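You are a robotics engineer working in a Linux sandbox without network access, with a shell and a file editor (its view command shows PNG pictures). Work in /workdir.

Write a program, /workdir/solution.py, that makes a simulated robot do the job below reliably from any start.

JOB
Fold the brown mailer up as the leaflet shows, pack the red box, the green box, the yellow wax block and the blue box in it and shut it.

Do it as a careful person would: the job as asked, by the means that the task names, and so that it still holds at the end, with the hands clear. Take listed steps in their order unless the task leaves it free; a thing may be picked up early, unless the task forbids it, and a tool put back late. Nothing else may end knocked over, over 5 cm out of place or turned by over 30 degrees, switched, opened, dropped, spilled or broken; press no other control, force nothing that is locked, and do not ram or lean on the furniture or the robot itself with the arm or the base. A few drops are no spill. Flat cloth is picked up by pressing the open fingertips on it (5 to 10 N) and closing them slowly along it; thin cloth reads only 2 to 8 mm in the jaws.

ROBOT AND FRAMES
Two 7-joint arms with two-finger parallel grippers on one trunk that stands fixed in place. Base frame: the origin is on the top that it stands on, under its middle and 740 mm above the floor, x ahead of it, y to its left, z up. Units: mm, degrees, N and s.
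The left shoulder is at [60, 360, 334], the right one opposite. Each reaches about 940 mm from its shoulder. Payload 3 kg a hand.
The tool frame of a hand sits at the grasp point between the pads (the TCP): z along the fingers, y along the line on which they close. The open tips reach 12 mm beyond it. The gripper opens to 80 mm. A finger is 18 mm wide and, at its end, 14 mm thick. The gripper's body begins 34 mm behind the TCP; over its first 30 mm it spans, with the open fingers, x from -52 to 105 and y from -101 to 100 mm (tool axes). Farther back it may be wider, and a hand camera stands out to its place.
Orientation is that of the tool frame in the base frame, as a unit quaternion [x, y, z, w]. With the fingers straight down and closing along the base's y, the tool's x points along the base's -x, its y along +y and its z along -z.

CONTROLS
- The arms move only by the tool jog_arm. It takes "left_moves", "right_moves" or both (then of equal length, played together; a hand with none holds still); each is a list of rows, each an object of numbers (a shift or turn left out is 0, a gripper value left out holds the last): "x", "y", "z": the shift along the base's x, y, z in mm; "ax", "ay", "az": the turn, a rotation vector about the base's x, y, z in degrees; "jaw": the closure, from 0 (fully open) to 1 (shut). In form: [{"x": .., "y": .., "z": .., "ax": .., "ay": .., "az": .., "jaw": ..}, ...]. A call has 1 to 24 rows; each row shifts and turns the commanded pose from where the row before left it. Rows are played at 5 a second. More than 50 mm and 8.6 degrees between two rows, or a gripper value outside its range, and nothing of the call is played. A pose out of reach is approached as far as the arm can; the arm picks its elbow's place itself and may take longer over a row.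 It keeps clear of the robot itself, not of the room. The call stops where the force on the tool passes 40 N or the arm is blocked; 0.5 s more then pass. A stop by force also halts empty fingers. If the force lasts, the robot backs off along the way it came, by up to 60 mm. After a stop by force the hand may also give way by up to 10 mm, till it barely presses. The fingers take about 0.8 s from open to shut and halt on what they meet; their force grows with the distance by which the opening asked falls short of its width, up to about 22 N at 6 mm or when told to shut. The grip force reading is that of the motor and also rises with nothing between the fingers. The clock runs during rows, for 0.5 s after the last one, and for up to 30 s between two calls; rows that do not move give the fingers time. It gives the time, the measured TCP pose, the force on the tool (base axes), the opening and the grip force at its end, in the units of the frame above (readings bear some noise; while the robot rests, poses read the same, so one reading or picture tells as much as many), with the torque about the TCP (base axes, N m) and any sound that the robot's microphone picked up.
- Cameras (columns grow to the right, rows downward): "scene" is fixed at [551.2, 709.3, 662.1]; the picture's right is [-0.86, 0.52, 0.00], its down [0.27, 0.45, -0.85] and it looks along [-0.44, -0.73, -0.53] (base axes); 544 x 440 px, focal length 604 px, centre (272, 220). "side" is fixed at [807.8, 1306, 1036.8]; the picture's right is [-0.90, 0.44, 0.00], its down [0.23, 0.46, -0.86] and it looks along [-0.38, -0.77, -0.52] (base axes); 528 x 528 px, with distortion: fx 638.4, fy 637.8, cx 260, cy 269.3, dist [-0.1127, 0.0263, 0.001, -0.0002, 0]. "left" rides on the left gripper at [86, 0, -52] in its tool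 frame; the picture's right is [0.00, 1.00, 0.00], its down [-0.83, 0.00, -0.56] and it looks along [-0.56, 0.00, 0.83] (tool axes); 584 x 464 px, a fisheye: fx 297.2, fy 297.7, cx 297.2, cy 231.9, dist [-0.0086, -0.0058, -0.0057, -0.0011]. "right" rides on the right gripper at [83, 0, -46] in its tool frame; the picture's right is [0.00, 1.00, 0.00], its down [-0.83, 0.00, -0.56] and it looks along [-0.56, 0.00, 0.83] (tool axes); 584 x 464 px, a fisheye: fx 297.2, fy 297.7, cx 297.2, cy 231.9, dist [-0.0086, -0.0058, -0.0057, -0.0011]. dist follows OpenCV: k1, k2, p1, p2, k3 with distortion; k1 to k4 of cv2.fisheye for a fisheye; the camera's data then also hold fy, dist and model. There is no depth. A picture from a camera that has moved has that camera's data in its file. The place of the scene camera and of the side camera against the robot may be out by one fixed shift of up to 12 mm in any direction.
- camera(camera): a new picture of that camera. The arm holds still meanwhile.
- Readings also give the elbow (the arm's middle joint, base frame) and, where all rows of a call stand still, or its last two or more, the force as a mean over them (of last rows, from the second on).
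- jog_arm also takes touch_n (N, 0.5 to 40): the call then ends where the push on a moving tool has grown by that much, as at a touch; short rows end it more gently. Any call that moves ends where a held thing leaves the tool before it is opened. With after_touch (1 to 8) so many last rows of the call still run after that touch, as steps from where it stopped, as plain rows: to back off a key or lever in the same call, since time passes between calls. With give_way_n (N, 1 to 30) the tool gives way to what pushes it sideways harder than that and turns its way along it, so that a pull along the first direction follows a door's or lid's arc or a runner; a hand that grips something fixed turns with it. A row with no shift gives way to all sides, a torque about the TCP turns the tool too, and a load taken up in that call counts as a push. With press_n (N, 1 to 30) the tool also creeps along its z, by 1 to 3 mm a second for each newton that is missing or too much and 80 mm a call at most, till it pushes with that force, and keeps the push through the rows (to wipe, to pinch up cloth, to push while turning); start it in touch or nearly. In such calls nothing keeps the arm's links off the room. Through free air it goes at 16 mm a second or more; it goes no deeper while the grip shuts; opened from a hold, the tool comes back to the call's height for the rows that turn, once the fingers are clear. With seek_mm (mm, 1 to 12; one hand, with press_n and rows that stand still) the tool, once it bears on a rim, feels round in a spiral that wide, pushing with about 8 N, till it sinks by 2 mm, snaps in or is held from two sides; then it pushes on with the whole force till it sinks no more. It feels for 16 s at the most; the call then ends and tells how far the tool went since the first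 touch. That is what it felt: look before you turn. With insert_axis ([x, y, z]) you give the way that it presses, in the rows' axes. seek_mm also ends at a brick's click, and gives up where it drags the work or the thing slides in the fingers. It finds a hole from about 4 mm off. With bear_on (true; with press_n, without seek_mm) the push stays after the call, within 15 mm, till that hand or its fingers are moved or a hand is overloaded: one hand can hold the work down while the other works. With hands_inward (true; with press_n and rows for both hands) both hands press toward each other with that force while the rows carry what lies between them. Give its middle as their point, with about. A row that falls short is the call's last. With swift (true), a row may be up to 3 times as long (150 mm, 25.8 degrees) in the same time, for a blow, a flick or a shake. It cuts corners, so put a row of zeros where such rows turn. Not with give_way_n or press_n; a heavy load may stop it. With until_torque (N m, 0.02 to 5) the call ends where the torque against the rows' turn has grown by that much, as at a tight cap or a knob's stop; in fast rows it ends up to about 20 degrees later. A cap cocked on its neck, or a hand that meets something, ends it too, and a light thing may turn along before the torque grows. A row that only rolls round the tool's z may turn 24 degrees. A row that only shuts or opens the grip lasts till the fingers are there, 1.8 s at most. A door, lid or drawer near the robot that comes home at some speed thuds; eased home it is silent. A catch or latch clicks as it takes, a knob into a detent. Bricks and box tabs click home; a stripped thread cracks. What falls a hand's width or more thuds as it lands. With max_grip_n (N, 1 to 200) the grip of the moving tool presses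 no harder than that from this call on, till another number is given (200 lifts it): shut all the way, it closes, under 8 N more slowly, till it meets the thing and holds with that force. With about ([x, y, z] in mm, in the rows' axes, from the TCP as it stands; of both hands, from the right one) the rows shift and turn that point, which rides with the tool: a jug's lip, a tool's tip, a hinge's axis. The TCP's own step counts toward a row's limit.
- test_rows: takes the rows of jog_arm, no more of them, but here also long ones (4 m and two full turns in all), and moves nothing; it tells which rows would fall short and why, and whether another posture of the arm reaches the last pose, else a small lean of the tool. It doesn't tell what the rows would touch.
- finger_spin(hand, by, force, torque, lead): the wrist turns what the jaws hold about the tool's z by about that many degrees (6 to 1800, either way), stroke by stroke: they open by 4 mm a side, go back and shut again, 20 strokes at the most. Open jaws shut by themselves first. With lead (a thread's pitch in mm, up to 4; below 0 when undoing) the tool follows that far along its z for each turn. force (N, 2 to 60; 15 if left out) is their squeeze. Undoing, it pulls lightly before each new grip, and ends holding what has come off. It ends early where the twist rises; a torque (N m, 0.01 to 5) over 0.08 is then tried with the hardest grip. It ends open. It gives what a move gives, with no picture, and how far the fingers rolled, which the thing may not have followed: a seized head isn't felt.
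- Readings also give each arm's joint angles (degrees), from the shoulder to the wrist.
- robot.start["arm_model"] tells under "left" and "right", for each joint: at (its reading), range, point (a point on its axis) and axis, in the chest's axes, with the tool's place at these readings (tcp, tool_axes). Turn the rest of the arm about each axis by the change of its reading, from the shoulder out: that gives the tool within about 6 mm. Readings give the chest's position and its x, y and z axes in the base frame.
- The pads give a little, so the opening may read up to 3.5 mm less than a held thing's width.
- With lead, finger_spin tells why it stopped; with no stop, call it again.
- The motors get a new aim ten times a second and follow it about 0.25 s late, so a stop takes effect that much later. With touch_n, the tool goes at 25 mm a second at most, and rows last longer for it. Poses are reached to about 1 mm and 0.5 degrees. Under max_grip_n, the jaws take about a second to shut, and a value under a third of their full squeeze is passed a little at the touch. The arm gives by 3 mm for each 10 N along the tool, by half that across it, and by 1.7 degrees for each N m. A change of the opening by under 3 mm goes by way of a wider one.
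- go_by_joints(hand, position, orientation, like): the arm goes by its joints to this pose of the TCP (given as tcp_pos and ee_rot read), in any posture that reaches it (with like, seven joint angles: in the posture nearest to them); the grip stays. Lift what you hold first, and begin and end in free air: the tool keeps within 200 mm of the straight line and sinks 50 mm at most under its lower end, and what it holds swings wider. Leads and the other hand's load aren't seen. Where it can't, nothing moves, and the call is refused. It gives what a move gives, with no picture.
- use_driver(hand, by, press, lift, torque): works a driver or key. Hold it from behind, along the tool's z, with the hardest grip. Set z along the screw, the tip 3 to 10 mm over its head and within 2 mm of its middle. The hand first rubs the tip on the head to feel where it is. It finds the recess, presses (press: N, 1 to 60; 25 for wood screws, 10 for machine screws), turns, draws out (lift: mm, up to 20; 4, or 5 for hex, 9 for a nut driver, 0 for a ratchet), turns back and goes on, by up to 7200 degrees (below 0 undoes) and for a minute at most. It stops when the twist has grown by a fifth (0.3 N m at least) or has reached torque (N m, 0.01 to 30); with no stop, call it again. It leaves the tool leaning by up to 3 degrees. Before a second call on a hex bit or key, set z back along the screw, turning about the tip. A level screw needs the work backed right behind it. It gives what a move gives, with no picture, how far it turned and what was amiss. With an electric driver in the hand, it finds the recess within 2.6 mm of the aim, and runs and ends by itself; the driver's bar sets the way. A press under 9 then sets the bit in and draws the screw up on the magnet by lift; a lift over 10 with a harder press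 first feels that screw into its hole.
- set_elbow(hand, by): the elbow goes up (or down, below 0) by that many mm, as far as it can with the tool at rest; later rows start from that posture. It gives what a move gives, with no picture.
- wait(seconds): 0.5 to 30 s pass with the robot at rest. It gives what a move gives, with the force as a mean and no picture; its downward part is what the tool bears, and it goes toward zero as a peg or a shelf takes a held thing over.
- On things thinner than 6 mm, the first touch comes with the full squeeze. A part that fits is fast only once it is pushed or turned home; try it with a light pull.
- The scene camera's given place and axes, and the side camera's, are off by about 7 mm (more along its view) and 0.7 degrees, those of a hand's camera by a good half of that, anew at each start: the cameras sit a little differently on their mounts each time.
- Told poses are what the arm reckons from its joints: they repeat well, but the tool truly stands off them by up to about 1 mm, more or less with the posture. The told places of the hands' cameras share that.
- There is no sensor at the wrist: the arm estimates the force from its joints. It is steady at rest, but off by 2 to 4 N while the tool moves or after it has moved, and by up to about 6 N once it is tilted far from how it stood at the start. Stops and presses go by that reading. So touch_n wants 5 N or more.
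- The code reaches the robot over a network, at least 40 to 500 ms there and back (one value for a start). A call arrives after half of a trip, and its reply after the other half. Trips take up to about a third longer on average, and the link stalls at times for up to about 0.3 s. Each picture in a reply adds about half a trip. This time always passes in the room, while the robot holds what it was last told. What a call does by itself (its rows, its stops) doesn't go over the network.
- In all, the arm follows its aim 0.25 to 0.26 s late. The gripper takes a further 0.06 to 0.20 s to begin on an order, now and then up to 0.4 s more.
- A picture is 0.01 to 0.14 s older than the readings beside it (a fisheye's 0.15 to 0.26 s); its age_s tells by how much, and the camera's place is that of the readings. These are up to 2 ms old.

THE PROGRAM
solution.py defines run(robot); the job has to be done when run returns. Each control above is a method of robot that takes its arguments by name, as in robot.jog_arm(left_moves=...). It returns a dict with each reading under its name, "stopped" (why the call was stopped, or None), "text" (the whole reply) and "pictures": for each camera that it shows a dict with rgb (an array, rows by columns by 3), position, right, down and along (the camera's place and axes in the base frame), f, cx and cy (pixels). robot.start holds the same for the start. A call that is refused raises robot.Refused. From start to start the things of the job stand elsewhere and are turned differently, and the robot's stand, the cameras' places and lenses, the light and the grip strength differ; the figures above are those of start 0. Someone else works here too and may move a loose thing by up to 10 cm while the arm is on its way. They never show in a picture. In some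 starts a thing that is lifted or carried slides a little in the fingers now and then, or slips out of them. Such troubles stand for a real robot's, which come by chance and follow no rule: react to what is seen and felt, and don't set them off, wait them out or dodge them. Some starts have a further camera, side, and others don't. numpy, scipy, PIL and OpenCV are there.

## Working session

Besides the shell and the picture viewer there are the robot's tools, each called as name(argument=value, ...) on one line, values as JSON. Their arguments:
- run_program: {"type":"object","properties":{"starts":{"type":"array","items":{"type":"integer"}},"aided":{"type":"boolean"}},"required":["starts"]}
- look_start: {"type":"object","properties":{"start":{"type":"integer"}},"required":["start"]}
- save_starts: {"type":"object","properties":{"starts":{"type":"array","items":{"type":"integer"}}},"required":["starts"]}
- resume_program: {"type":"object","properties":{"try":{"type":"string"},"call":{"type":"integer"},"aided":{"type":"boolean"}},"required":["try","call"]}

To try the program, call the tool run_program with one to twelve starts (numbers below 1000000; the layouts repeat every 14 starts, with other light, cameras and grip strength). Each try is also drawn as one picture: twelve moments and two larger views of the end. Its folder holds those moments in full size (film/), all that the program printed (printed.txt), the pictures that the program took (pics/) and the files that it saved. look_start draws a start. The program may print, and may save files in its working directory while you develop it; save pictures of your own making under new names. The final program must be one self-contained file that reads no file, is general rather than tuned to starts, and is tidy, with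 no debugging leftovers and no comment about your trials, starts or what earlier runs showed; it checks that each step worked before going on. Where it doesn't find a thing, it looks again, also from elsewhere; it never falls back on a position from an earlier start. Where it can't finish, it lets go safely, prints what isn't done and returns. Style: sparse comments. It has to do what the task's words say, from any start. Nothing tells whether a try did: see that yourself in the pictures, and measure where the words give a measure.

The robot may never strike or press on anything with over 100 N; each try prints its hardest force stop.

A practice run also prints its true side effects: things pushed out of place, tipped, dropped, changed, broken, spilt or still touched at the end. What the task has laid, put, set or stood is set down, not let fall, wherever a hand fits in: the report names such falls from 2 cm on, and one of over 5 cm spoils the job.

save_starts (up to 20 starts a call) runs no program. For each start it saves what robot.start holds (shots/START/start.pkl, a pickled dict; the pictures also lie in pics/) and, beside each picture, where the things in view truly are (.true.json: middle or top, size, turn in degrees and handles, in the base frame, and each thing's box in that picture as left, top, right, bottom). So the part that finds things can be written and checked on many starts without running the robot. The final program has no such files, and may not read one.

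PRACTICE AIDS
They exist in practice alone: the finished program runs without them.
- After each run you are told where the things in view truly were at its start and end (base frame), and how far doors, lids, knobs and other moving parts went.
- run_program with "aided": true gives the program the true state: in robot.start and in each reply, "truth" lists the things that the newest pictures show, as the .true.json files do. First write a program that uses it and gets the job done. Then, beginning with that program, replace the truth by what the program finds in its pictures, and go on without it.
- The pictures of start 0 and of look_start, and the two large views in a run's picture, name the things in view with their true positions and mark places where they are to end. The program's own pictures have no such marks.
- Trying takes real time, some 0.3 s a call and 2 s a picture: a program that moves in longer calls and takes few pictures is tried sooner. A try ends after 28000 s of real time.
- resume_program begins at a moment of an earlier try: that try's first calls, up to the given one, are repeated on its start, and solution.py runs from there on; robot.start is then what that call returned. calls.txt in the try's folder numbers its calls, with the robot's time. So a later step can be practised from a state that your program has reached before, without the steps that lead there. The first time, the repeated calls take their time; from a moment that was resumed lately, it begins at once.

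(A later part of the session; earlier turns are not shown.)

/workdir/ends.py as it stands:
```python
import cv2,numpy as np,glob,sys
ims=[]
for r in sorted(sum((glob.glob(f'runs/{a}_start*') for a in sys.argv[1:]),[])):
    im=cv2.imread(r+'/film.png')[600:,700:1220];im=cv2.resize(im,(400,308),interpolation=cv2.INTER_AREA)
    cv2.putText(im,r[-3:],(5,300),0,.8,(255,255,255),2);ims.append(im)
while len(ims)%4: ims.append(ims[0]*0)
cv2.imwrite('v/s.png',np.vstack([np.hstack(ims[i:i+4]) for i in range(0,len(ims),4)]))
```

run_program(starts=[228,236,213,215])

```text
start 228: the program ran to its end; ended at 1866 s after 727 calls; force stops 3, the hardest at 43 N; side effects: none; picture: runs/091_start228/film.png
truly, at the start (base frame, mm): brown mailer middle [50.0, 169.0, 2.0], turned -84.0 degrees; red box middle [141.0, -206.0, 22.0], turned -87.0 degrees; brown mailer inside top [54.0, 170.0, 3.0], turned -84.0 degrees; green box middle [209.0, -203.0, 22.0], turned -87.0 degrees; yellow wax block middle [10.0, -212.0, 21.0], turned -87.0 degrees; blue box middle [74.0, -209.0, 21.0], turned -87.0 degrees; mailer leaflet middle [522.0, 81.0, 133.0], turned -79.0 degrees; teal t-shirt middle [426.0, -388.0, 35.0], its own corners (two of the hem, then the upper outer ends) [[431.0, -307.0, 2.0], [449.0, -383.0, 1.0], [328.0, -404.0, 1.0], [499.0, -327.0, 3.0]], the middle of its top edge [374.0, -480.0, 2.0], 17% lying open; yellow cloth middle [338.0, -612.0, 13.0], its own corners [[389.0, -664.0, 5.0], [432.0, -559.0, 1.0], [262.0, -519.0, 1.0], [246.0, -716.0, 1.0]], 40% lying open; brown mailer right lid wing middle [252.0, 75.0, 2.0], turned to 0.0 degrees (shut 90.0, open 0.0); brown mailer tuck flap middle [329.0, 199.0, 2.0], turned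 to -0.0 degrees (shut 90.0, open 0.0); brown mailer lid middle [239.0, 189.0, 2.0], turned to 0.0 degrees (shut 90.0, open 0.0); brown mailer right back ear middle [158.0, 51.0, 2.0], turned to 0.0 degrees (shut 90.0, open 0.0)
truly, at the end (base frame, mm): brown mailer middle [267.0, 54.0, 2.0], turned -80.0 degrees; red box middle [276.0, -8.0, 13.0], turned 9.0 degrees; brown mailer inside top [271.0, 54.0, 3.0], turned -80.0 degrees; green box middle [275.0, 29.0, 13.0], turned 9.0 degrees; yellow wax block middle [262.0, 64.0, 12.0], turned 10.0 degrees; blue box middle [253.0, 101.0, 12.0], turned 11.0 degrees; brown mailer right wall top middle [284.0, -45.0, 64.0], turned to 93.1 degrees (shut 90.0, open 0.0); brown mailer right back ear middle [318.0, -39.0, 31.0], turned to 89.6 degrees (shut 90.0, open 0.0); mailer leaflet middle [532.0, 84.0, 133.0], turned -81.0 degrees; brown mailer right lid wing middle [283.0, -38.0, 39.0], turned to 89.0 degrees (shut 90.0, open 0.0); brown mailer back wall middle [330.0, 64.0, 33.0], turned to 91.2 degrees (shut 90.0, open 0.0); brown mailer lid middle [267.0, 54.0, 62.0], turned to 90.9 degrees (shut 90.0, open 0.0); brown mailer right inner wall middle [283.0, -41.0, 33.0], turned to 86.2 degrees (shut 90.0, open 0.0); brown mailer right outer wall middle [285.0, -48.0, 33.0], turned to 89.6 degrees (shut 90.0, open 0.0); brown mailer right front ear middle [248.0, -51.0, 33.0], turned to 89.5 degrees (shut 90.0, open 0.0); brown mailer left wall top middle [250.0, 152.0, 65.0], turned to 80.5 degrees (shut 90.0, open 0.0)
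truly, parts that move: brown mailer right lid wing turns from 90 (shut) to 0 (open) degrees: 0 at the start, -1.1 to 135.7 on the way, 89 at the end; brown mailer tuck flap turns from 90 (shut) to 0 (open) degrees: -0 at the start, -18.2 to 107.2 on the way, 88.7 at the end; brown mailer lid turns from 90 (shut) to 0 (open) degrees: 0 at the start, -33.4 to 90.9 on the way, 90.9 at the end; brown mailer right back ear turns from 90 (shut) to 0 (open) degrees: 0 at the start, -0.5 to 141.6 on the way, 89.6 at the end; brown mailer left lid wing turns from 90 (shut) to 0 (open) degrees: 0 at the start, -1.2 to 155.2 on the way, 91.6 at the end; brown mailer back wall turns from 90 (shut) to 0 (open) degrees: -0 at the start, -0 to 133.8 on the way, 91.2 at the end; brown mailer left back ear turns from 90 (shut) to 0 (open) degrees: 0 at the start, -0.1 to 134.1 on the way, 89.5 at the end; brown mailer right outer wall turns from 90 (shut) to 0 (open) degrees: 0 at the start, 0 to 90.8 on the way, 89.6 at the end
While raising a side wall, an edge of the mailer wasn't felt; trying again.
The mailer is folded, packed and shut.

start 236: the program ran to its end; ended at 1491 s after 707 calls; force stops 2, the hardest at 44 N; side effects: none; picture: runs/091_start236/film.png
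truly, at the start (base frame, mm): brown mailer middle [42.0, 193.0, 2.0], turned -92.0 degrees; red box middle [151.0, -174.0, 22.0], turned -81.0 degrees; brown mailer inside top [46.0, 193.0, 3.0], turned -92.0 degrees; green box middle [218.0, -163.0, 22.0], turned -81.0 degrees; yellow wax block middle [21.0, -195.0, 21.0], turned -81.0 degrees; blue box middle [85.0, -184.0, 21.0], turned -81.0 degrees; teal t-shirt middle [426.0, -388.0, 35.0], its own corners (two of the hem, then the upper outer ends) [[431.0, -307.0, 2.0], [449.0, -383.0, 1.0], [328.0, -404.0, 1.0], [499.0, -327.0, 3.0]], the middle of its top edge [374.0, -480.0, 2.0], 17% lying open; mailer leaflet middle [506.0, 105.0, 133.0], turned -105.0 degrees; brown mailer tuck flap middle [322.0, 183.0, 2.0], turned to -0.0 degrees (shut 90.0, open 0.0); yellow cloth middle [338.0, -612.0, 13.0], its own corners [[389.0, -664.0, 5.0], [432.0, -559.0, 1.0], [262.0, -519.0, 1.0], [246.0, -716.0, 1.0]], 40% lying open; brown mailer right lid wing middle [229.0, 71.0, 2.0], turned to 0.0 degrees (shut 90.0, open 0.0); brown mailer lid middle [232.0, 186.0, 2.0], turned to 0.0 degrees (shut 90.0, open 0.0); order board middle [115.0, -180.0, 6.0], turned -81.0 degrees
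truly, at the end (base frame, mm): brown mailer middle [215.0, 47.0, 2.0], turned -102.0 degrees; red box middle [203.0, -15.0, 13.0], turned -12.0 degrees; brown mailer inside top [219.0, 46.0, 3.0], turned -102.0 degrees; yellow wax block middle [213.0, 59.0, 12.0], turned -12.0 degrees; blue box middle [225.0, 95.0, 12.0], turned -10.0 degrees; brown mailer right wall top middle [194.0, -51.0, 65.0], turned to 77.8 degrees (shut 90.0, open 0.0); brown mailer right back ear middle [228.0, -58.0, 31.0], turned to 89.6 degrees (shut 90.0, open 0.0); brown mailer right lid wing middle [196.0, -43.0, 39.0], turned to 89.1 degrees (shut 90.0, open 0.0); brown mailer back wall middle [277.0, 34.0, 33.0], turned to 90.6 degrees (shut 90.0, open 0.0); brown mailer lid middle [216.0, 47.0, 62.0], turned to 91.6 degrees (shut 90.0, open 0.0); brown mailer right inner wall middle [195.0, -47.0, 35.0], turned to 101.4 degrees (shut 90.0, open 0.0); brown mailer right outer wall middle [193.0, -54.0, 33.0], turned to 89.7 degrees (shut 90.0, open 0.0); brown mailer right front ear middle [157.0, -43.0, 34.0], turned to 89.6 degrees (shut 90.0, open 0.0); brown mailer left wall top middle [235.0, 145.0, 65.0], turned to 79.5 degrees (shut 90.0, open 0.0); brown mailer front wall middle [150.0, 61.0, 33.0], turned to 86.2 degrees (shut 90.0, open 0.0); brown mailer tuck flap middle [155.0, 60.0, 32.0], turned to 87.9 degrees (shut 90.0, open 0.0)
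truly, parts that move: brown mailer tuck flap turns from 90 (shut) to 0 (open) degrees: -0 at the start, -2.9 to 103.7 on the way, 87.9 at the end; brown mailer right lid wing turns from 90 (shut) to 0 (open) degrees: 0 at the start, -0.3 to 147.3 on the way, 89.1 at the end; brown mailer lid turns from 90 (shut) to 0 (open) degrees: 0 at the start, -35 to 91.6 on the way, 91.6 at the end; brown mailer left lid wing turns from 90 (shut) to 0 (open) degrees: 0 at the start, -1.1 to 148.3 on the way, 85.7 at the end; brown mailer back wall turns from 90 (shut) to 0 (open) degrees: -0 at the start, -0 to 132.4 on the way, 90.6 at the end; brown mailer right back ear turns from 90 (shut) to 0 (open) degrees: 0 at the start, -0.1 to 142 on the way, 89.6 at the end; brown mailer left back ear turns from 90 (shut) to 0 (open) degrees: 0 at the start, 0 to 127.4 on the way, 89.6 at the end; brown mailer right outer wall turns from 90 (shut) to 0 (open) degrees: 0 at the start, 0 to 91.7 on the way, 89.7 at the end
While raising a side wall, an edge of the mailer wasn't felt; trying again.
The mailer is folded, packed and shut.

start 213: the program ran to its end; ended at 1148 s after 532 calls; force stops 1, the hardest at 40 N; side effects: none; picture: runs/091_start213/film.png
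truly, at the start (base frame, mm): brown mailer middle [184.0, -149.0, 2.0], turned 98.0 degrees; red box middle [93.0, 191.0, 22.0], turned 87.0 degrees; brown mailer inside top [180.0, -150.0, 3.0], turned 98.0 degrees; green box middle [25.0, 194.0, 22.0], turned 87.0 degrees; yellow wax block middle [225.0, 183.0, 21.0], turned 87.0 degrees; blue box middle [160.0, 187.0, 21.0], turned 87.0 degrees; brown mailer front wall middle [278.0, -136.0, 2.0], turned to 0.0 degrees (shut 90.0, open 0.0); brown mailer right front ear middle [260.0, -9.0, 2.0], turned to -0.0 degrees (shut 90.0, open 0.0)
truly, at the end (base frame, mm): brown mailer middle [229.0, -47.0, 2.0], turned -86.0 degrees; red box middle [221.0, 15.0, 13.0], turned 4.0 degrees; brown mailer inside top [233.0, -47.0, 3.0], turned -86.0 degrees; green box middle [220.0, -21.0, 13.0], turned 4.0 degrees; yellow wax block middle [230.0, -58.0, 12.0], turned 3.0 degrees; blue box middle [232.0, -94.0, 12.0], turned 3.0 degrees; brown mailer left wall top middle [222.0, 53.0, 65.0], turned to 79.7 degrees (shut 90.0, open 0.0); brown mailer left back ear middle [257.0, 55.0, 31.0], turned to 89.6 degrees (shut 90.0, open 0.0); brown mailer left lid wing middle [223.0, 45.0, 39.0], turned to 89.1 degrees (shut 90.0, open 0.0); brown mailer lid middle [229.0, -47.0, 62.0], turned to 90.9 degrees (shut 90.0, open 0.0); brown mailer back wall middle [292.0, -43.0, 33.0], turned to 91.2 degrees (shut 90.0, open 0.0); brown mailer left inner wall middle [223.0, 49.0, 35.0], turned to 99.6 degrees (shut 90.0, open 0.0); brown mailer left outer wall middle [222.0, 56.0, 33.0], turned to 89.6 degrees (shut 90.0, open 0.0); brown mailer left front ear middle [185.0, 50.0, 34.0], turned to 89.5 degrees (shut 90.0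, open 0.0); brown mailer right wall top middle [235.0, -147.0, 65.0], turned to 80.3 degrees (shut 90.0, open 0.0); brown mailer front wall middle [162.0, -51.0, 33.0], turned to 85.5 degrees (shut 90.0, open 0.0)
truly, parts that move: brown mailer front wall turns from 90 (shut) to 0 (open) degrees: 0 at the start, 0 to 143.8 on the way, 85.5 at the end; brown mailer right front ear turns from 90 (shut) to 0 (open) degrees: -0 at the start, -20.7 to 140 on the way, 89.5 at the end; brown mailer left front ear turns from 90 (shut) to 0 (open) degrees: -0 at the start, -19.2 to 143 on the way, 89.5 at the end; brown mailer left outer wall turns from 90 (shut) to 0 (open) degrees: 0 at the start, 0 to 90.8 on the way, 89.6 at the end; brown mailer left wall top turns from 90 (shut) to 0 (open) degrees: 0 at the start, 0 to 90.1 on the way, 79.7 at the end; brown mailer left inner wall turns from 90 (shut) to 0 (open) degrees: 0 at the start, 0 to 119.1 on the way, 99.6 at the end; brown mailer right outer wall turns from 90 (shut) to 0 (open) degrees: 0 at the start, 0 to 90.4 on the way, 89.6 at the end; brown mailer back wall turns from 90 (shut) to 0 (open) degrees: -0 at the start, -0.1 to 136.6 on the way, 91.2 at the end
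The mailer is folded, packed and shut.

start 215: the program ran to its end; ended at 1347 s after 606 calls; force stops 0; side effects: none; picture: runs/091_start215/film.png
truly, at the start (base frame, mm): brown mailer middle [155.0, -180.0, 2.0], turned 72.0 degrees; red box middle [79.0, 164.0, 22.0], turned 97.0 degrees; brown mailer inside top [151.0, -179.0, 3.0], turned 72.0 degrees; green box middle [11.0, 155.0, 22.0], turned 97.0 degrees; yellow wax block middle [210.0, 181.0, 21.0], turned 97.0 degrees; blue box middle [145.0, 172.0, 21.0], turned 97.0 degrees; brown mailer right front ear middle [285.0, -88.0, 2.0], turned to -0.0 degrees (shut 90.0, open 0.0); brown mailer front wall middle [245.0, -211.0, 2.0], turned to 0.0 degrees (shut 90.0, open 0.0)
truly, at the end (base frame, mm): brown mailer middle [229.0, -48.0, 2.0], turned -83.0 degrees; red box middle [219.0, 14.0, 13.0], turned 8.0 degrees; brown mailer inside top [233.0, -47.0, 3.0], turned -83.0 degrees; green box middle [233.0, -20.0, 13.0], turned -172.0 degrees; yellow wax block middle [231.0, -58.0, 12.0], turned 7.0 degrees; blue box middle [236.0, -96.0, 12.0], turned 7.0 degrees; brown mailer left wall top middle [217.0, 52.0, 65.0], turned to 80.2 degrees (shut 90.0, open 0.0); brown mailer left back ear middle [251.0, 56.0, 31.0], turned to 89.6 degrees (shut 90.0, open 0.0); brown mailer left lid wing middle [218.0, 44.0, 39.0], turned to 89.1 degrees (shut 90.0, open 0.0); brown mailer lid middle [229.0, -48.0, 62.0], turned to 90.9 degrees (shut 90.0, open 0.0); brown mailer back wall middle [292.0, -40.0, 33.0], turned to 91.2 degrees (shut 90.0, open 0.0); brown mailer left inner wall middle [217.0, 48.0, 35.0], turned to 99.0 degrees (shut 90.0, open 0.0); brown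 mailer left outer wall middle [216.0, 55.0, 33.0], turned to 89.6 degrees (shut 90.0, open 0.0); brown mailer left front ear middle [180.0, 47.0, 34.0], turned to 89.5 degrees (shut 90.0, open 0.0); brown mailer right wall top middle [241.0, -147.0, 65.0], turned to 79.7 degrees (shut 90.0, open 0.0); brown mailer front wall middle [163.0, -56.0, 33.0], turned to 85.8 degrees (shut 90.0, open 0.0)
truly, parts that move: brown mailer right front ear turns from 90 (shut) to 0 (open) degrees: -0 at the start, -22.8 to 141.4 on the way, 89.5 at the end; brown mailer front wall turns from 90 (shut) to 0 (open) degrees: 0 at the start, 0 to 144.5 on the way, 85.8 at the end; brown mailer left front ear turns from 90 (shut) to 0 (open) degrees: -0 at the start, -21.4 to 140.7 on the way, 89.5 at the end; brown mailer right outer wall turns from 90 (shut) to 0 (open) degrees: 0 at the start, 0 to 90.4 on the way, 89.6 at the end; brown mailer right wall top turns from 90 (shut) to 0 (open) degrees: 0 at the start, 0 to 93.1 on the way, 79.7 at the end; brown mailer right inner wall turns from 90 (shut) to 0 (open) degrees: 0 at the start, 0 to 114 on the way, 99.6 at the end; brown mailer left outer wall turns from 90 (shut) to 0 (open) degrees: 0 at the start, -1.8 to 90.6 on the way, 89.6 at the end; brown mailer back wall turns from 90 (shut) to 0 (open) degrees: -0 at the start, -0 to 137.1 on the way, 91.2 at the end
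While raising a side wall, the outer panel is bent by -4 degrees; trying again.
While raising a side wall, the outer panel is bent by -1 degrees; trying again.
The mailer is folded, packed and shut.
```

```bash
cd /workdir; tail -n 6 a.txt | cut -c1-160; python3 ends.py 091; for d in runs/091*; do stat -c '%n %y' $d/film.png $d/solution.py $(ls $d/pics/*.png | tail -1) | cut -c1-70; done
```

```text
== bending the tuck flap 920.9 427
== leading the wings in 970.5 447
bend_lid calls 32
== shutting the lid 1052.6 479
The mailer is folded, packed and shut.
1103.5 502
runs/091_start213/film.png 1970-01-01 00:00:00.000000000 +0000
runs/091_start213/solution.py 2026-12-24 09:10:19.123731559 +0000
runs/091_start213/pics/577_left.png 1970-01-01 00:00:00.000000000 +000
runs/091_start215/film.png 1970-01-01 00:00:00.000000000 +0000
runs/091_start215/solution.py 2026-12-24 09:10:19.923062551 +0000
runs/091_start215/pics/655_left.png 1970-01-01 00:00:00.000000000 +000
runs/091_start228/film.png 1970-01-01 00:00:00.000000000 +0000
runs/091_start228/solution.py 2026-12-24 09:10:13.046545552 +0000
runs/091_start228/pics/784_right.png 1970-01-01 00:00:00.000000000 +00
runs/091_start236/film.png 1970-01-01 00:00:00.000000000 +0000
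runs/091_start236/solution.py 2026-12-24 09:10:18.893923895 +0000
runs/091_start236/pics/761_right.png 1970-01-01 00:00:00.000000000 +00
```

View /workdir/v/s.png

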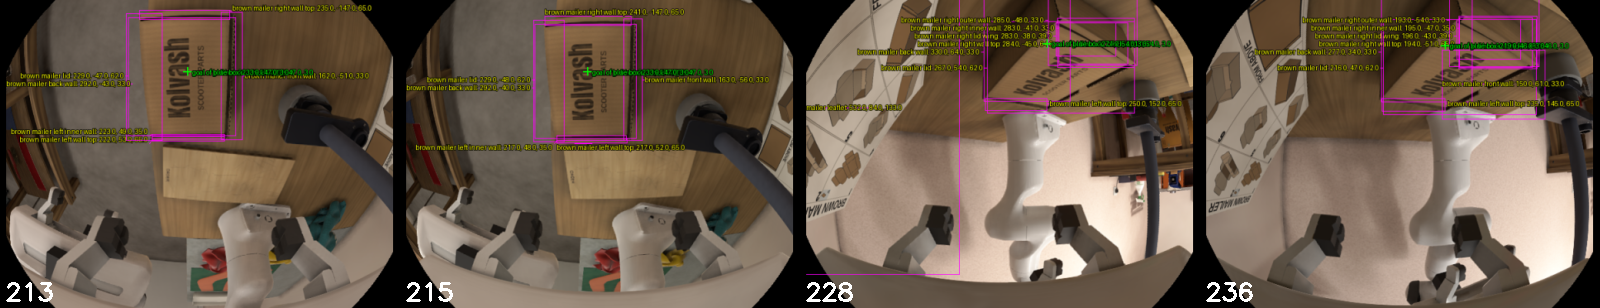

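run_program(starts=[216,217,218,219])

```text
start 216: the program ran to its end; ended at 1076 s after 527 calls; force stops 0; side effects: none; picture: runs/092_start216/film.png
truly, at the start (base frame, mm): brown mailer middle [192.0, -155.0, 2.0], turned 100.0 degrees; red box middle [73.0, 173.0, 22.0], turned 96.0 degrees; brown mailer inside top [188.0, -156.0, 3.0], turned 100.0 degrees; green box middle [6.0, 166.0, 22.0], turned 96.0 degrees; yellow wax block middle [204.0, 188.0, 21.0], turned 96.0 degrees; blue box middle [140.0, 181.0, 21.0], turned 96.0 degrees; brown mailer front wall middle [286.0, -139.0, 2.0], turned to 0.0 degrees (shut 90.0, open 0.0); brown mailer left front ear middle [306.0, -266.0, 2.0], turned to -0.0 degrees (shut 90.0, open 0.0); brown mailer right front ear middle [264.0, -13.0, 2.0], turned to -0.0 degrees (shut 90.0, open 0.0)
truly, at the end (base frame, mm): brown mailer middle [227.0, -45.0, 2.0], turned -85.0 degrees; red box middle [225.0, 18.0, 13.0], turned 5.0 degrees; brown mailer inside top [231.0, -44.0, 3.0], turned -85.0 degrees; green box middle [234.0, -17.0, 13.0], turned -175.0 degrees; yellow wax block middle [229.0, -55.0, 12.0], turned 5.0 degrees; blue box middle [232.0, -92.0, 12.0], turned 4.0 degrees; brown mailer left wall top middle [219.0, 55.0, 65.0], turned to 79.3 degrees (shut 90.0, open 0.0); brown mailer left back ear middle [253.0, 58.0, 31.0], turned to 89.6 degrees (shut 90.0, open 0.0); brown mailer lid middle [227.0, -45.0, 62.0], turned to 90.9 degrees (shut 90.0, open 0.0); brown mailer back wall middle [290.0, -40.0, 33.0], turned to 91.2 degrees (shut 90.0, open 0.0); brown mailer left inner wall middle [219.0, 52.0, 35.0], turned to 99.9 degrees (shut 90.0, open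 0.0); brown mailer left outer wall middle [218.0, 59.0, 33.0], turned to 89.7 degrees (shut 90.0, open 0.0); brown mailer left front ear middle [181.0, 52.0, 34.0], turned to 89.5 degrees (shut 90.0, open 0.0); brown mailer right wall top middle [235.0, -144.0, 65.0], turned to 80.4 degrees (shut 90.0, open 0.0); brown mailer front wall middle [161.0, -50.0, 33.0], turned to 85.8 degrees (shut 90.0, open 0.0); brown mailer tuck flap middle [165.0, -49.0, 32.0], turned to 88.6 degrees (shut 90.0, open 0.0)
truly, parts that move: brown mailer front wall turns from 90 (shut) to 0 (open) degrees: 0 at the start, 0 to 144.1 on the way, 85.8 at the end; brown mailer left front ear turns from 90 (shut) to 0 (open) degrees: -0 at the start, -20.3 to 142 on the way, 89.5 at the end; brown mailer right front ear turns from 90 (shut) to 0 (open) degrees: -0 at the start, -21.7 to 143.5 on the way, 89.5 at the end; brown mailer left outer wall turns from 90 (shut) to 0 (open) degrees: 0 at the start, 0 to 90.6 on the way, 89.7 at the end; brown mailer left wall top turns from 90 (shut) to 0 (open) degrees: 0 at the start, 0 to 89.2 on the way, 79.3 at the end; brown mailer left inner wall turns from 90 (shut) to 0 (open) degrees: 0 at the start, 0 to 119.6 on the way, 99.9 at the end; brown mailer right outer wall turns from 90 (shut) to 0 (open) degrees: 0 at the start, -0.1 to 90.4 on the way, 89.6 at the end; brown mailer back wall turns from 90 (shut) to 0 (open) degrees: -0 at the start, -0 to 136.8 on the way, 91.2 at the end
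The mailer is folded, packed and shut.

start 217: the program ran to its end; ended at 1305 s after 585 calls; force stops 1, the hardest at 40 N; side effects: none; picture: runs/092_start217/film.png
truly, at the start (base frame, mm): brown mailer middle [155.0, -145.0, 2.0], turned 81.0 degrees; red box middle [67.0, 198.0, 22.0], turned 91.0 degrees; brown mailer inside top [151.0, -144.0, 3.0], turned 81.0 degrees; green box middle [0.0, 197.0, 22.0], turned 91.0 degrees; yellow wax block middle [199.0, 202.0, 21.0], turned 91.0 degrees; blue box middle [134.0, 200.0, 21.0], turned 91.0 degrees; red towel middle [75.0, 609.0, 19.0], its own corners [[171.0, 660.0, 18.0], [146.0, 528.0, 3.0], [137.0, 531.0, 18.0], [51.0, 681.0, 41.0]], 29% lying open
truly, at the end (base frame, mm): brown mailer middle [229.0, -51.0, 2.0], turned -83.0 degrees; red box middle [223.0, 12.0, 13.0], turned 8.0 degrees; brown mailer inside top [233.0, -50.0, 3.0], turned -83.0 degrees; green box middle [219.0, -25.0, 13.0], turned 8.0 degrees; yellow wax block middle [230.0, -61.0, 12.0], turned 7.0 degrees; blue box middle [231.0, -98.0, 12.0], turned 7.0 degrees; brown mailer left wall top middle [216.0, 48.0, 65.0], turned to 79.3 degrees (shut 90.0, open 0.0); brown mailer left back ear middle [251.0, 53.0, 31.0], turned to 89.6 degrees (shut 90.0, open 0.0); brown mailer left lid wing middle [217.0, 41.0, 39.0], turned to 89.1 degrees (shut 90.0, open 0.0); brown mailer back wall middle [292.0, -43.0, 33.0], turned to 91.2 degrees (shut 90.0, open 0.0); brown mailer lid middle [229.0, -51.0, 62.0], turned to 90.9 degrees (shut 90.0, open 0.0); brown mailer left inner wall middle [217.0, 45.0, 35.0], turned to 99.9 degrees (shut 90.0, open 0.0); brown mailer left outer wall middle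 [216.0, 52.0, 33.0], turned to 89.7 degrees (shut 90.0, open 0.0); brown mailer left front ear middle [179.0, 44.0, 34.0], turned to 89.5 degrees (shut 90.0, open 0.0); brown mailer right wall top middle [241.0, -150.0, 65.0], turned to 79.0 degrees (shut 90.0, open 0.0); brown mailer front wall middle [163.0, -59.0, 33.0], turned to 85.5 degrees (shut 90.0, open 0.0)
truly, parts that move: brown mailer front wall turns from 90 (shut) to 0 (open) degrees: 0 at the start, 0 to 144.5 on the way, 85.5 at the end; brown mailer left front ear turns from 90 (shut) to 0 (open) degrees: -0 at the start, -21.6 to 142.6 on the way, 89.5 at the end; brown mailer right front ear turns from 90 (shut) to 0 (open) degrees: -0 at the start, -22.6 to 139.9 on the way, 89.5 at the end; brown mailer right outer wall turns from 90 (shut) to 0 (open) degrees: 0 at the start, -0.3 to 90.4 on the way, 89.6 at the end; brown mailer left outer wall turns from 90 (shut) to 0 (open) degrees: 0 at the start, 0 to 90.7 on the way, 89.7 at the end; brown mailer right wall top turns from 90 (shut) to 0 (open) degrees: 0 at the start, 0 to 96.5 on the way, 79 at the end; brown mailer left wall top turns from 90 (shut) to 0 (open) degrees: 0 at the start, 0 to 96.9 on the way, 79.3 at the end; brown mailer back wall turns from 90 (shut) to 0 (open) degrees: -0 at the start, -0.9 to 137.1 on the way, 91.2 at the end
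While raising the back wall, the mailer isn't seen where it should be; trying again.
While raising the back wall, the right arm stopped in row 24 (left hand): the force on the tool passed its limit at 40 N (the readings are from after the stop); the commanded pose is now the measured one; trying again.
The mailer is folded, packed and shut.

start 218: the program ran to its end; ended at 1192 s after 553 calls; force stops 1, the hardest at 40 N; side effects: none; picture: runs/092_start218/film.png
truly, at the start (base frame, mm): brown mailer middle [127.0, -164.0, 2.0], turned 81.0 degrees; red box middle [85.0, 181.0, 22.0], turned 86.0 degrees; brown mailer inside top [123.0, -164.0, 3.0], turned 81.0 degrees; green box middle [17.0, 186.0, 22.0], turned 86.0 degrees; yellow wax block middle [216.0, 173.0, 21.0], turned 86.0 degrees; blue box middle [152.0, 177.0, 21.0], turned 86.0 degrees; brown mailer right front ear middle [241.0, -53.0, 2.0], turned to -0.0 degrees (shut 90.0, open 0.0)
truly, at the end (base frame, mm): brown mailer middle [227.0, -47.0, 2.0], turned -84.0 degrees; red box middle [221.0, 16.0, 13.0], turned 6.0 degrees; brown mailer inside top [231.0, -46.0, 3.0], turned -84.0 degrees; green box middle [226.0, -20.0, 13.0], turned 6.0 degrees; yellow wax block middle [229.0, -57.0, 12.0], turned 6.0 degrees; blue box middle [233.0, -93.0, 12.0], turned 6.0 degrees; brown mailer left wall top middle [217.0, 53.0, 65.0], turned to 78.0 degrees (shut 90.0, open 0.0); brown mailer left back ear middle [251.0, 56.0, 31.0], turned to 89.6 degrees (shut 90.0, open 0.0); brown mailer left lid wing middle [217.0, 45.0, 39.0], turned to 89.1 degrees (shut 90.0, open 0.0); brown mailer lid middle [227.0, -47.0, 62.0], turned to 90.9 degrees (shut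 90.0, open 0.0); brown mailer back wall middle [290.0, -40.0, 33.0], turned to 91.2 degrees (shut 90.0, open 0.0); brown mailer left inner wall middle [217.0, 49.0, 35.0], turned to 101.2 degrees (shut 90.0, open 0.0); brown mailer left outer wall middle [216.0, 56.0, 33.0], turned to 89.7 degrees (shut 90.0, open 0.0); brown mailer left front ear middle [179.0, 49.0, 34.0], turned to 89.6 degrees (shut 90.0, open 0.0); brown mailer right wall top middle [237.0, -147.0, 65.0], turned to 79.3 degrees (shut 90.0, open 0.0); brown mailer front wall middle [161.0, -54.0, 33.0], turned to 85.7 degrees (shut 90.0, open 0.0)
truly, parts that move: brown mailer right front ear turns from 90 (shut) to 0 (open) degrees: -0 at the start, -18.8 to 142.4 on the way, 89.5 at the end; brown mailer front wall turns from 90 (shut) to 0 (open) degrees: 0 at the start, 0 to 143.1 on the way, 85.7 at the end; brown mailer left front ear turns from 90 (shut) to 0 (open) degrees: -0 at the start, -17.9 to 142.2 on the way, 89.6 at the end; brown mailer right outer wall turns from 90 (shut) to 0 (open) degrees: 0 at the start, -0.5 to 90.4 on the way, 89.6 at the end; brown mailer right wall top turns from 90 (shut) to 0 (open) degrees: 0 at the start, -0.1 to 94 on the way, 79.3 at the end; brown mailer left outer wall turns from 90 (shut) to 0 (open) degrees: 0 at the start, -0.2 to 90.7 on the way, 89.7 at the end; brown mailer right inner wall turns from 90 (shut) to 0 (open) degrees: 0 at the start, -0.1 to 113 on the way, 99.8 at the end; brown mailer back wall turns from 90 (shut) to 0 (open) degrees: -0 at the start, -0 to 136.6 on the way, 91.2 at the end
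While raising the back wall, the right arm stopped in row 24 (left hand): the force on the tool passed its limit at 40 N (the readings are from after the stop); the commanded pose is now the measured one; trying again.
The mailer is folded, packed and shut.

start 219: the program ran to its end; ended at 1352 s after 613 calls; force stops 0; side effects: none; picture: runs/092_start219/film.png
truly, at the start (base frame, mm): brown mailer middle [174.0, -145.0, 2.0], turned 95.0 degrees; red box middle [72.0, 197.0, 22.0], turned 83.0 degrees; brown mailer inside top [170.0, -145.0, 3.0], turned 95.0 degrees; green box middle [4.0, 205.0, 22.0], turned 83.0 degrees; yellow wax block middle [203.0, 181.0, 21.0], turned 83.0 degrees; blue box middle [138.0, 189.0, 21.0], turned 83.0 degrees; brown mailer right front ear middle [256.0, -8.0, 2.0], turned to -0.0 degrees (shut 90.0, open 0.0); brown mailer front wall middle [268.0, -136.0, 2.0], turned to 0.0 degrees (shut 90.0, open 0.0)
truly, at the end (base frame, mm): brown mailer middle [234.0, -48.0, 2.0], turned -83.0 degrees; red box middle [220.0, 12.0, 13.0], turned 7.0 degrees; green box middle [225.0, -23.0, 13.0], turned 7.0 degrees; yellow wax block middle [237.0, -60.0, 12.0], turned -174.0 degrees; blue box middle [241.0, -96.0, 12.0], turned 6.0 degrees; brown mailer left wall top middle [223.0, 51.0, 65.0], turned to 80.3 degrees (shut 90.0, open 0.0); brown mailer left back ear middle [257.0, 55.0, 31.0], turned to 89.6 degrees (shut 90.0, open 0.0); brown mailer left lid wing middle [224.0, 44.0, 39.0], turned to 89.1 degrees (shut 90.0, open 0.0); brown mailer lid middle [235.0, -48.0, 62.0], turned to 90.9 degrees (shut 90.0, open 0.0); brown mailer left inner wall middle [223.0, 48.0, 35.0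], turned to 99.0 degrees (shut 90.0, open 0.0); brown mailer left outer wall middle [223.0, 55.0, 33.0], turned to 89.6 degrees (shut 90.0, open 0.0); brown mailer back wall middle [297.0, -41.0, 33.0], turned to 91.2 degrees (shut 90.0, open 0.0); brown mailer left front ear middle [186.0, 47.0, 34.0], turned to 89.5 degrees (shut 90.0, open 0.0); brown mailer right wall top middle [246.0, -148.0, 65.0], turned to 81.1 degrees (shut 90.0, open 0.0); brown mailer front wall middle [169.0, -56.0, 33.0], turned to 85.6 degrees (shut 90.0, open 0.0); brown mailer tuck flap middle [173.0, -55.0, 32.0], turned to 88.6 degrees (shut 90.0, open 0.0)
truly, parts that move: brown mailer right front ear turns from 90 (shut) to 0 (open) degrees: -0 at the start, -19.6 to 141.5 on the way, 89.5 at the end; brown mailer front wall turns from 90 (shut) to 0 (open) degrees: 0 at the start, 0 to 143.4 on the way, 85.6 at the end; brown mailer left front ear turns from 90 (shut) to 0 (open) degrees: -0 at the start, -18.7 to 140.4 on the way, 89.5 at the end; brown mailer left outer wall turns from 90 (shut) to 0 (open) degrees: 0 at the start, 0 to 90.8 on the way, 89.6 at the end; brown mailer left wall top turns from 90 (shut) to 0 (open) degrees: 0 at the start, -0.1 to 88.3 on the way, 80.3 at the end; brown mailer left inner wall turns from 90 (shut) to 0 (open) degrees: 0 at the start, -0.1 to 119.2 on the way, 99 at the end; brown mailer right outer wall turns from 90 (shut) to 0 (open) degrees: 0 at the start, -0.4 to 90.4 on the way, 89.6 at the end; brown mailer back wall turns from 90 (shut) to 0 (open) degrees: -0 at the start, -0.1 to 136.9 on the way, 91.2 at the end
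While packing the green box, the right arm finds no free way; trying again.
While shutting the lid, the lid panel is bent by 81 degrees; trying again.
The mailer is folded, packed and shut.
```

```bash
cd /workdir; cmp solution.py runs/092_start219/solution.py && cmp solution.py runs/091_start228/solution.py && echo same; grep -n -E "^(import|from) |open\(|pickle|truth|imwrite|imread|start ?[0-9]|run [0-9]|trial" solution.py; grep -n "print(" solution.py; python3 - <<'E'
import cv2,glob,numpy as np
ims=[]
for d in sorted(glob.glob('runs/09[12]_*')):
    pair=[cv2.resize(cv2.imread(f),(380,302)) for f in sorted(glob.glob(d+'/pics/*.png'))[-2:]]
    im=np.hstack(pair);cv2.putText(im,d[-3:],(5,290),0,.9,(255,255,255),2);ims.append(im)
cv2.imwrite('v/s.png',np.vstack([np.hstack(ims[i:i+2]) for i in range(0,8,2)]))
E
```

```text
same
2:import itertools
3:from functools import cached_property, partial, reduce
5:import cv2
6:import numpy as np
7:from scipy.sparse.csgraph import dijkstra
8:from scipy.spatial import cKDTree
9:from scipy.spatial.transform import Rotation as Rot
1462:                print(f"While withdrawing, {why}.")
1969:                print(f"While {name}, {why}; trying again.")
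1980:            print("The mailer is folded, packed and shut.")
1982:            print(f"Stopped: {why}. Not done: {', '.join(dict.fromkeys(step[0] for step in steps))}.")
```

View /workdir/v/s.png

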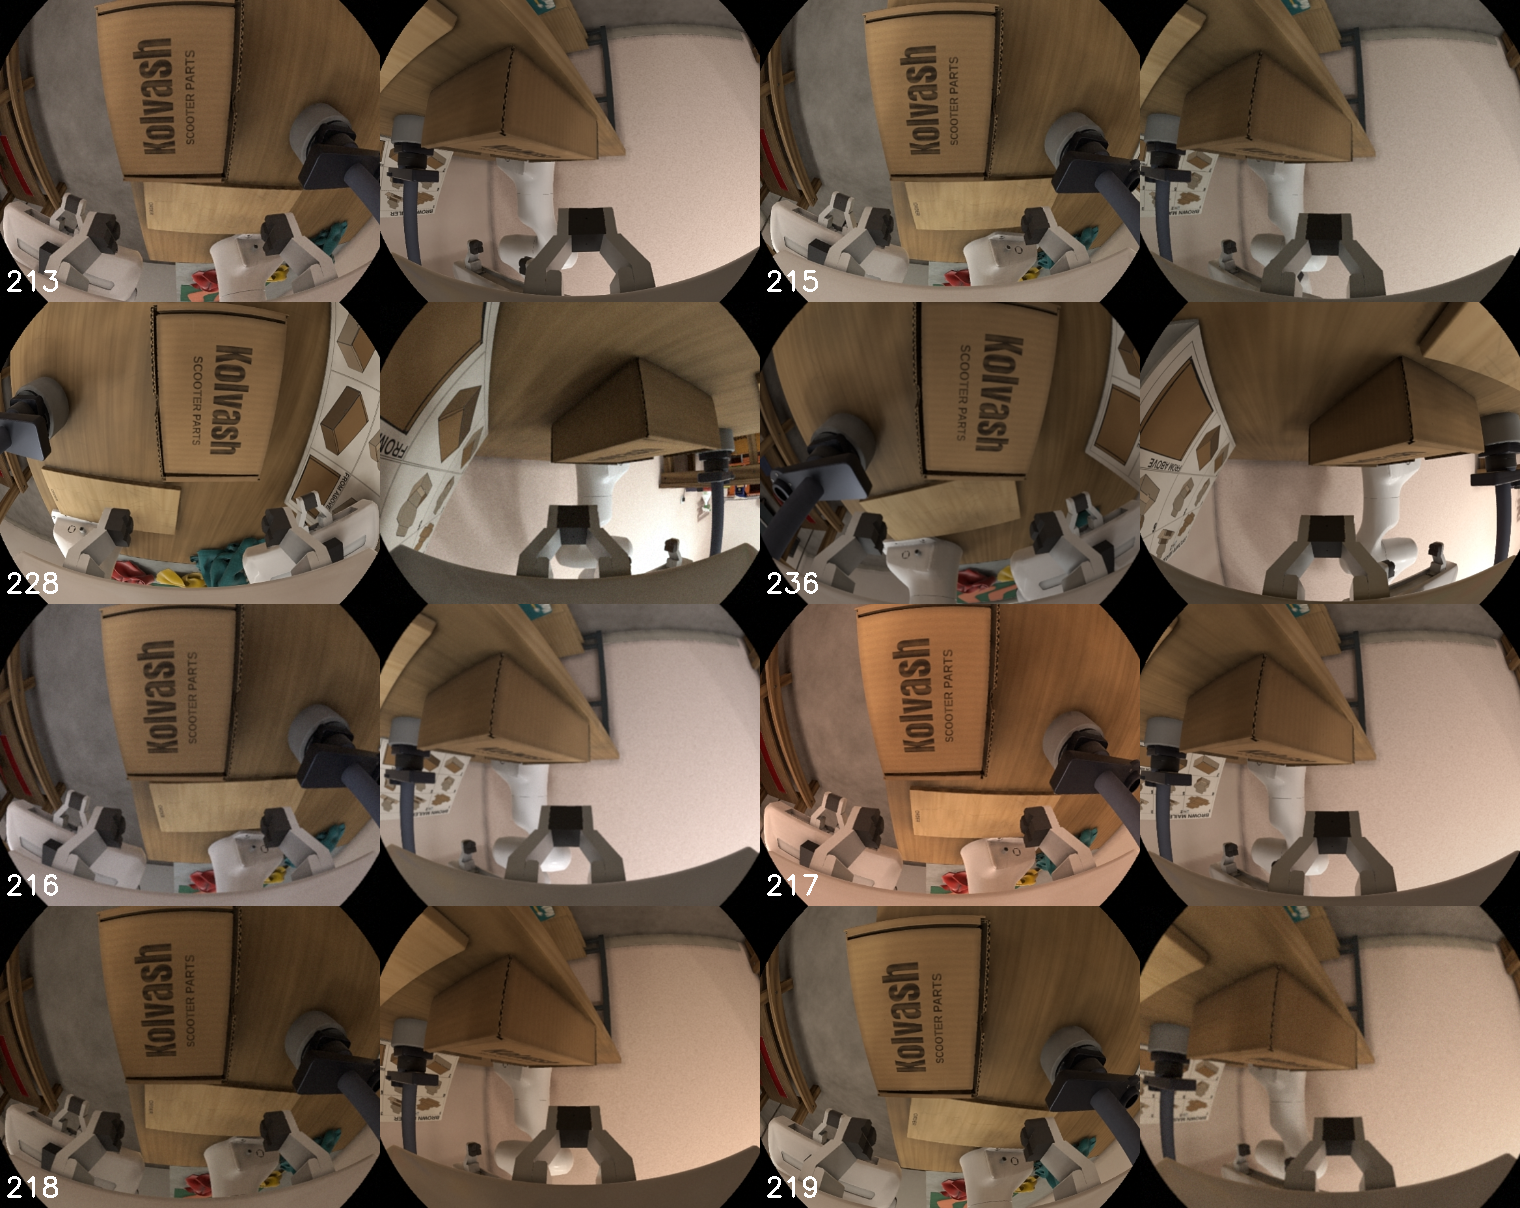

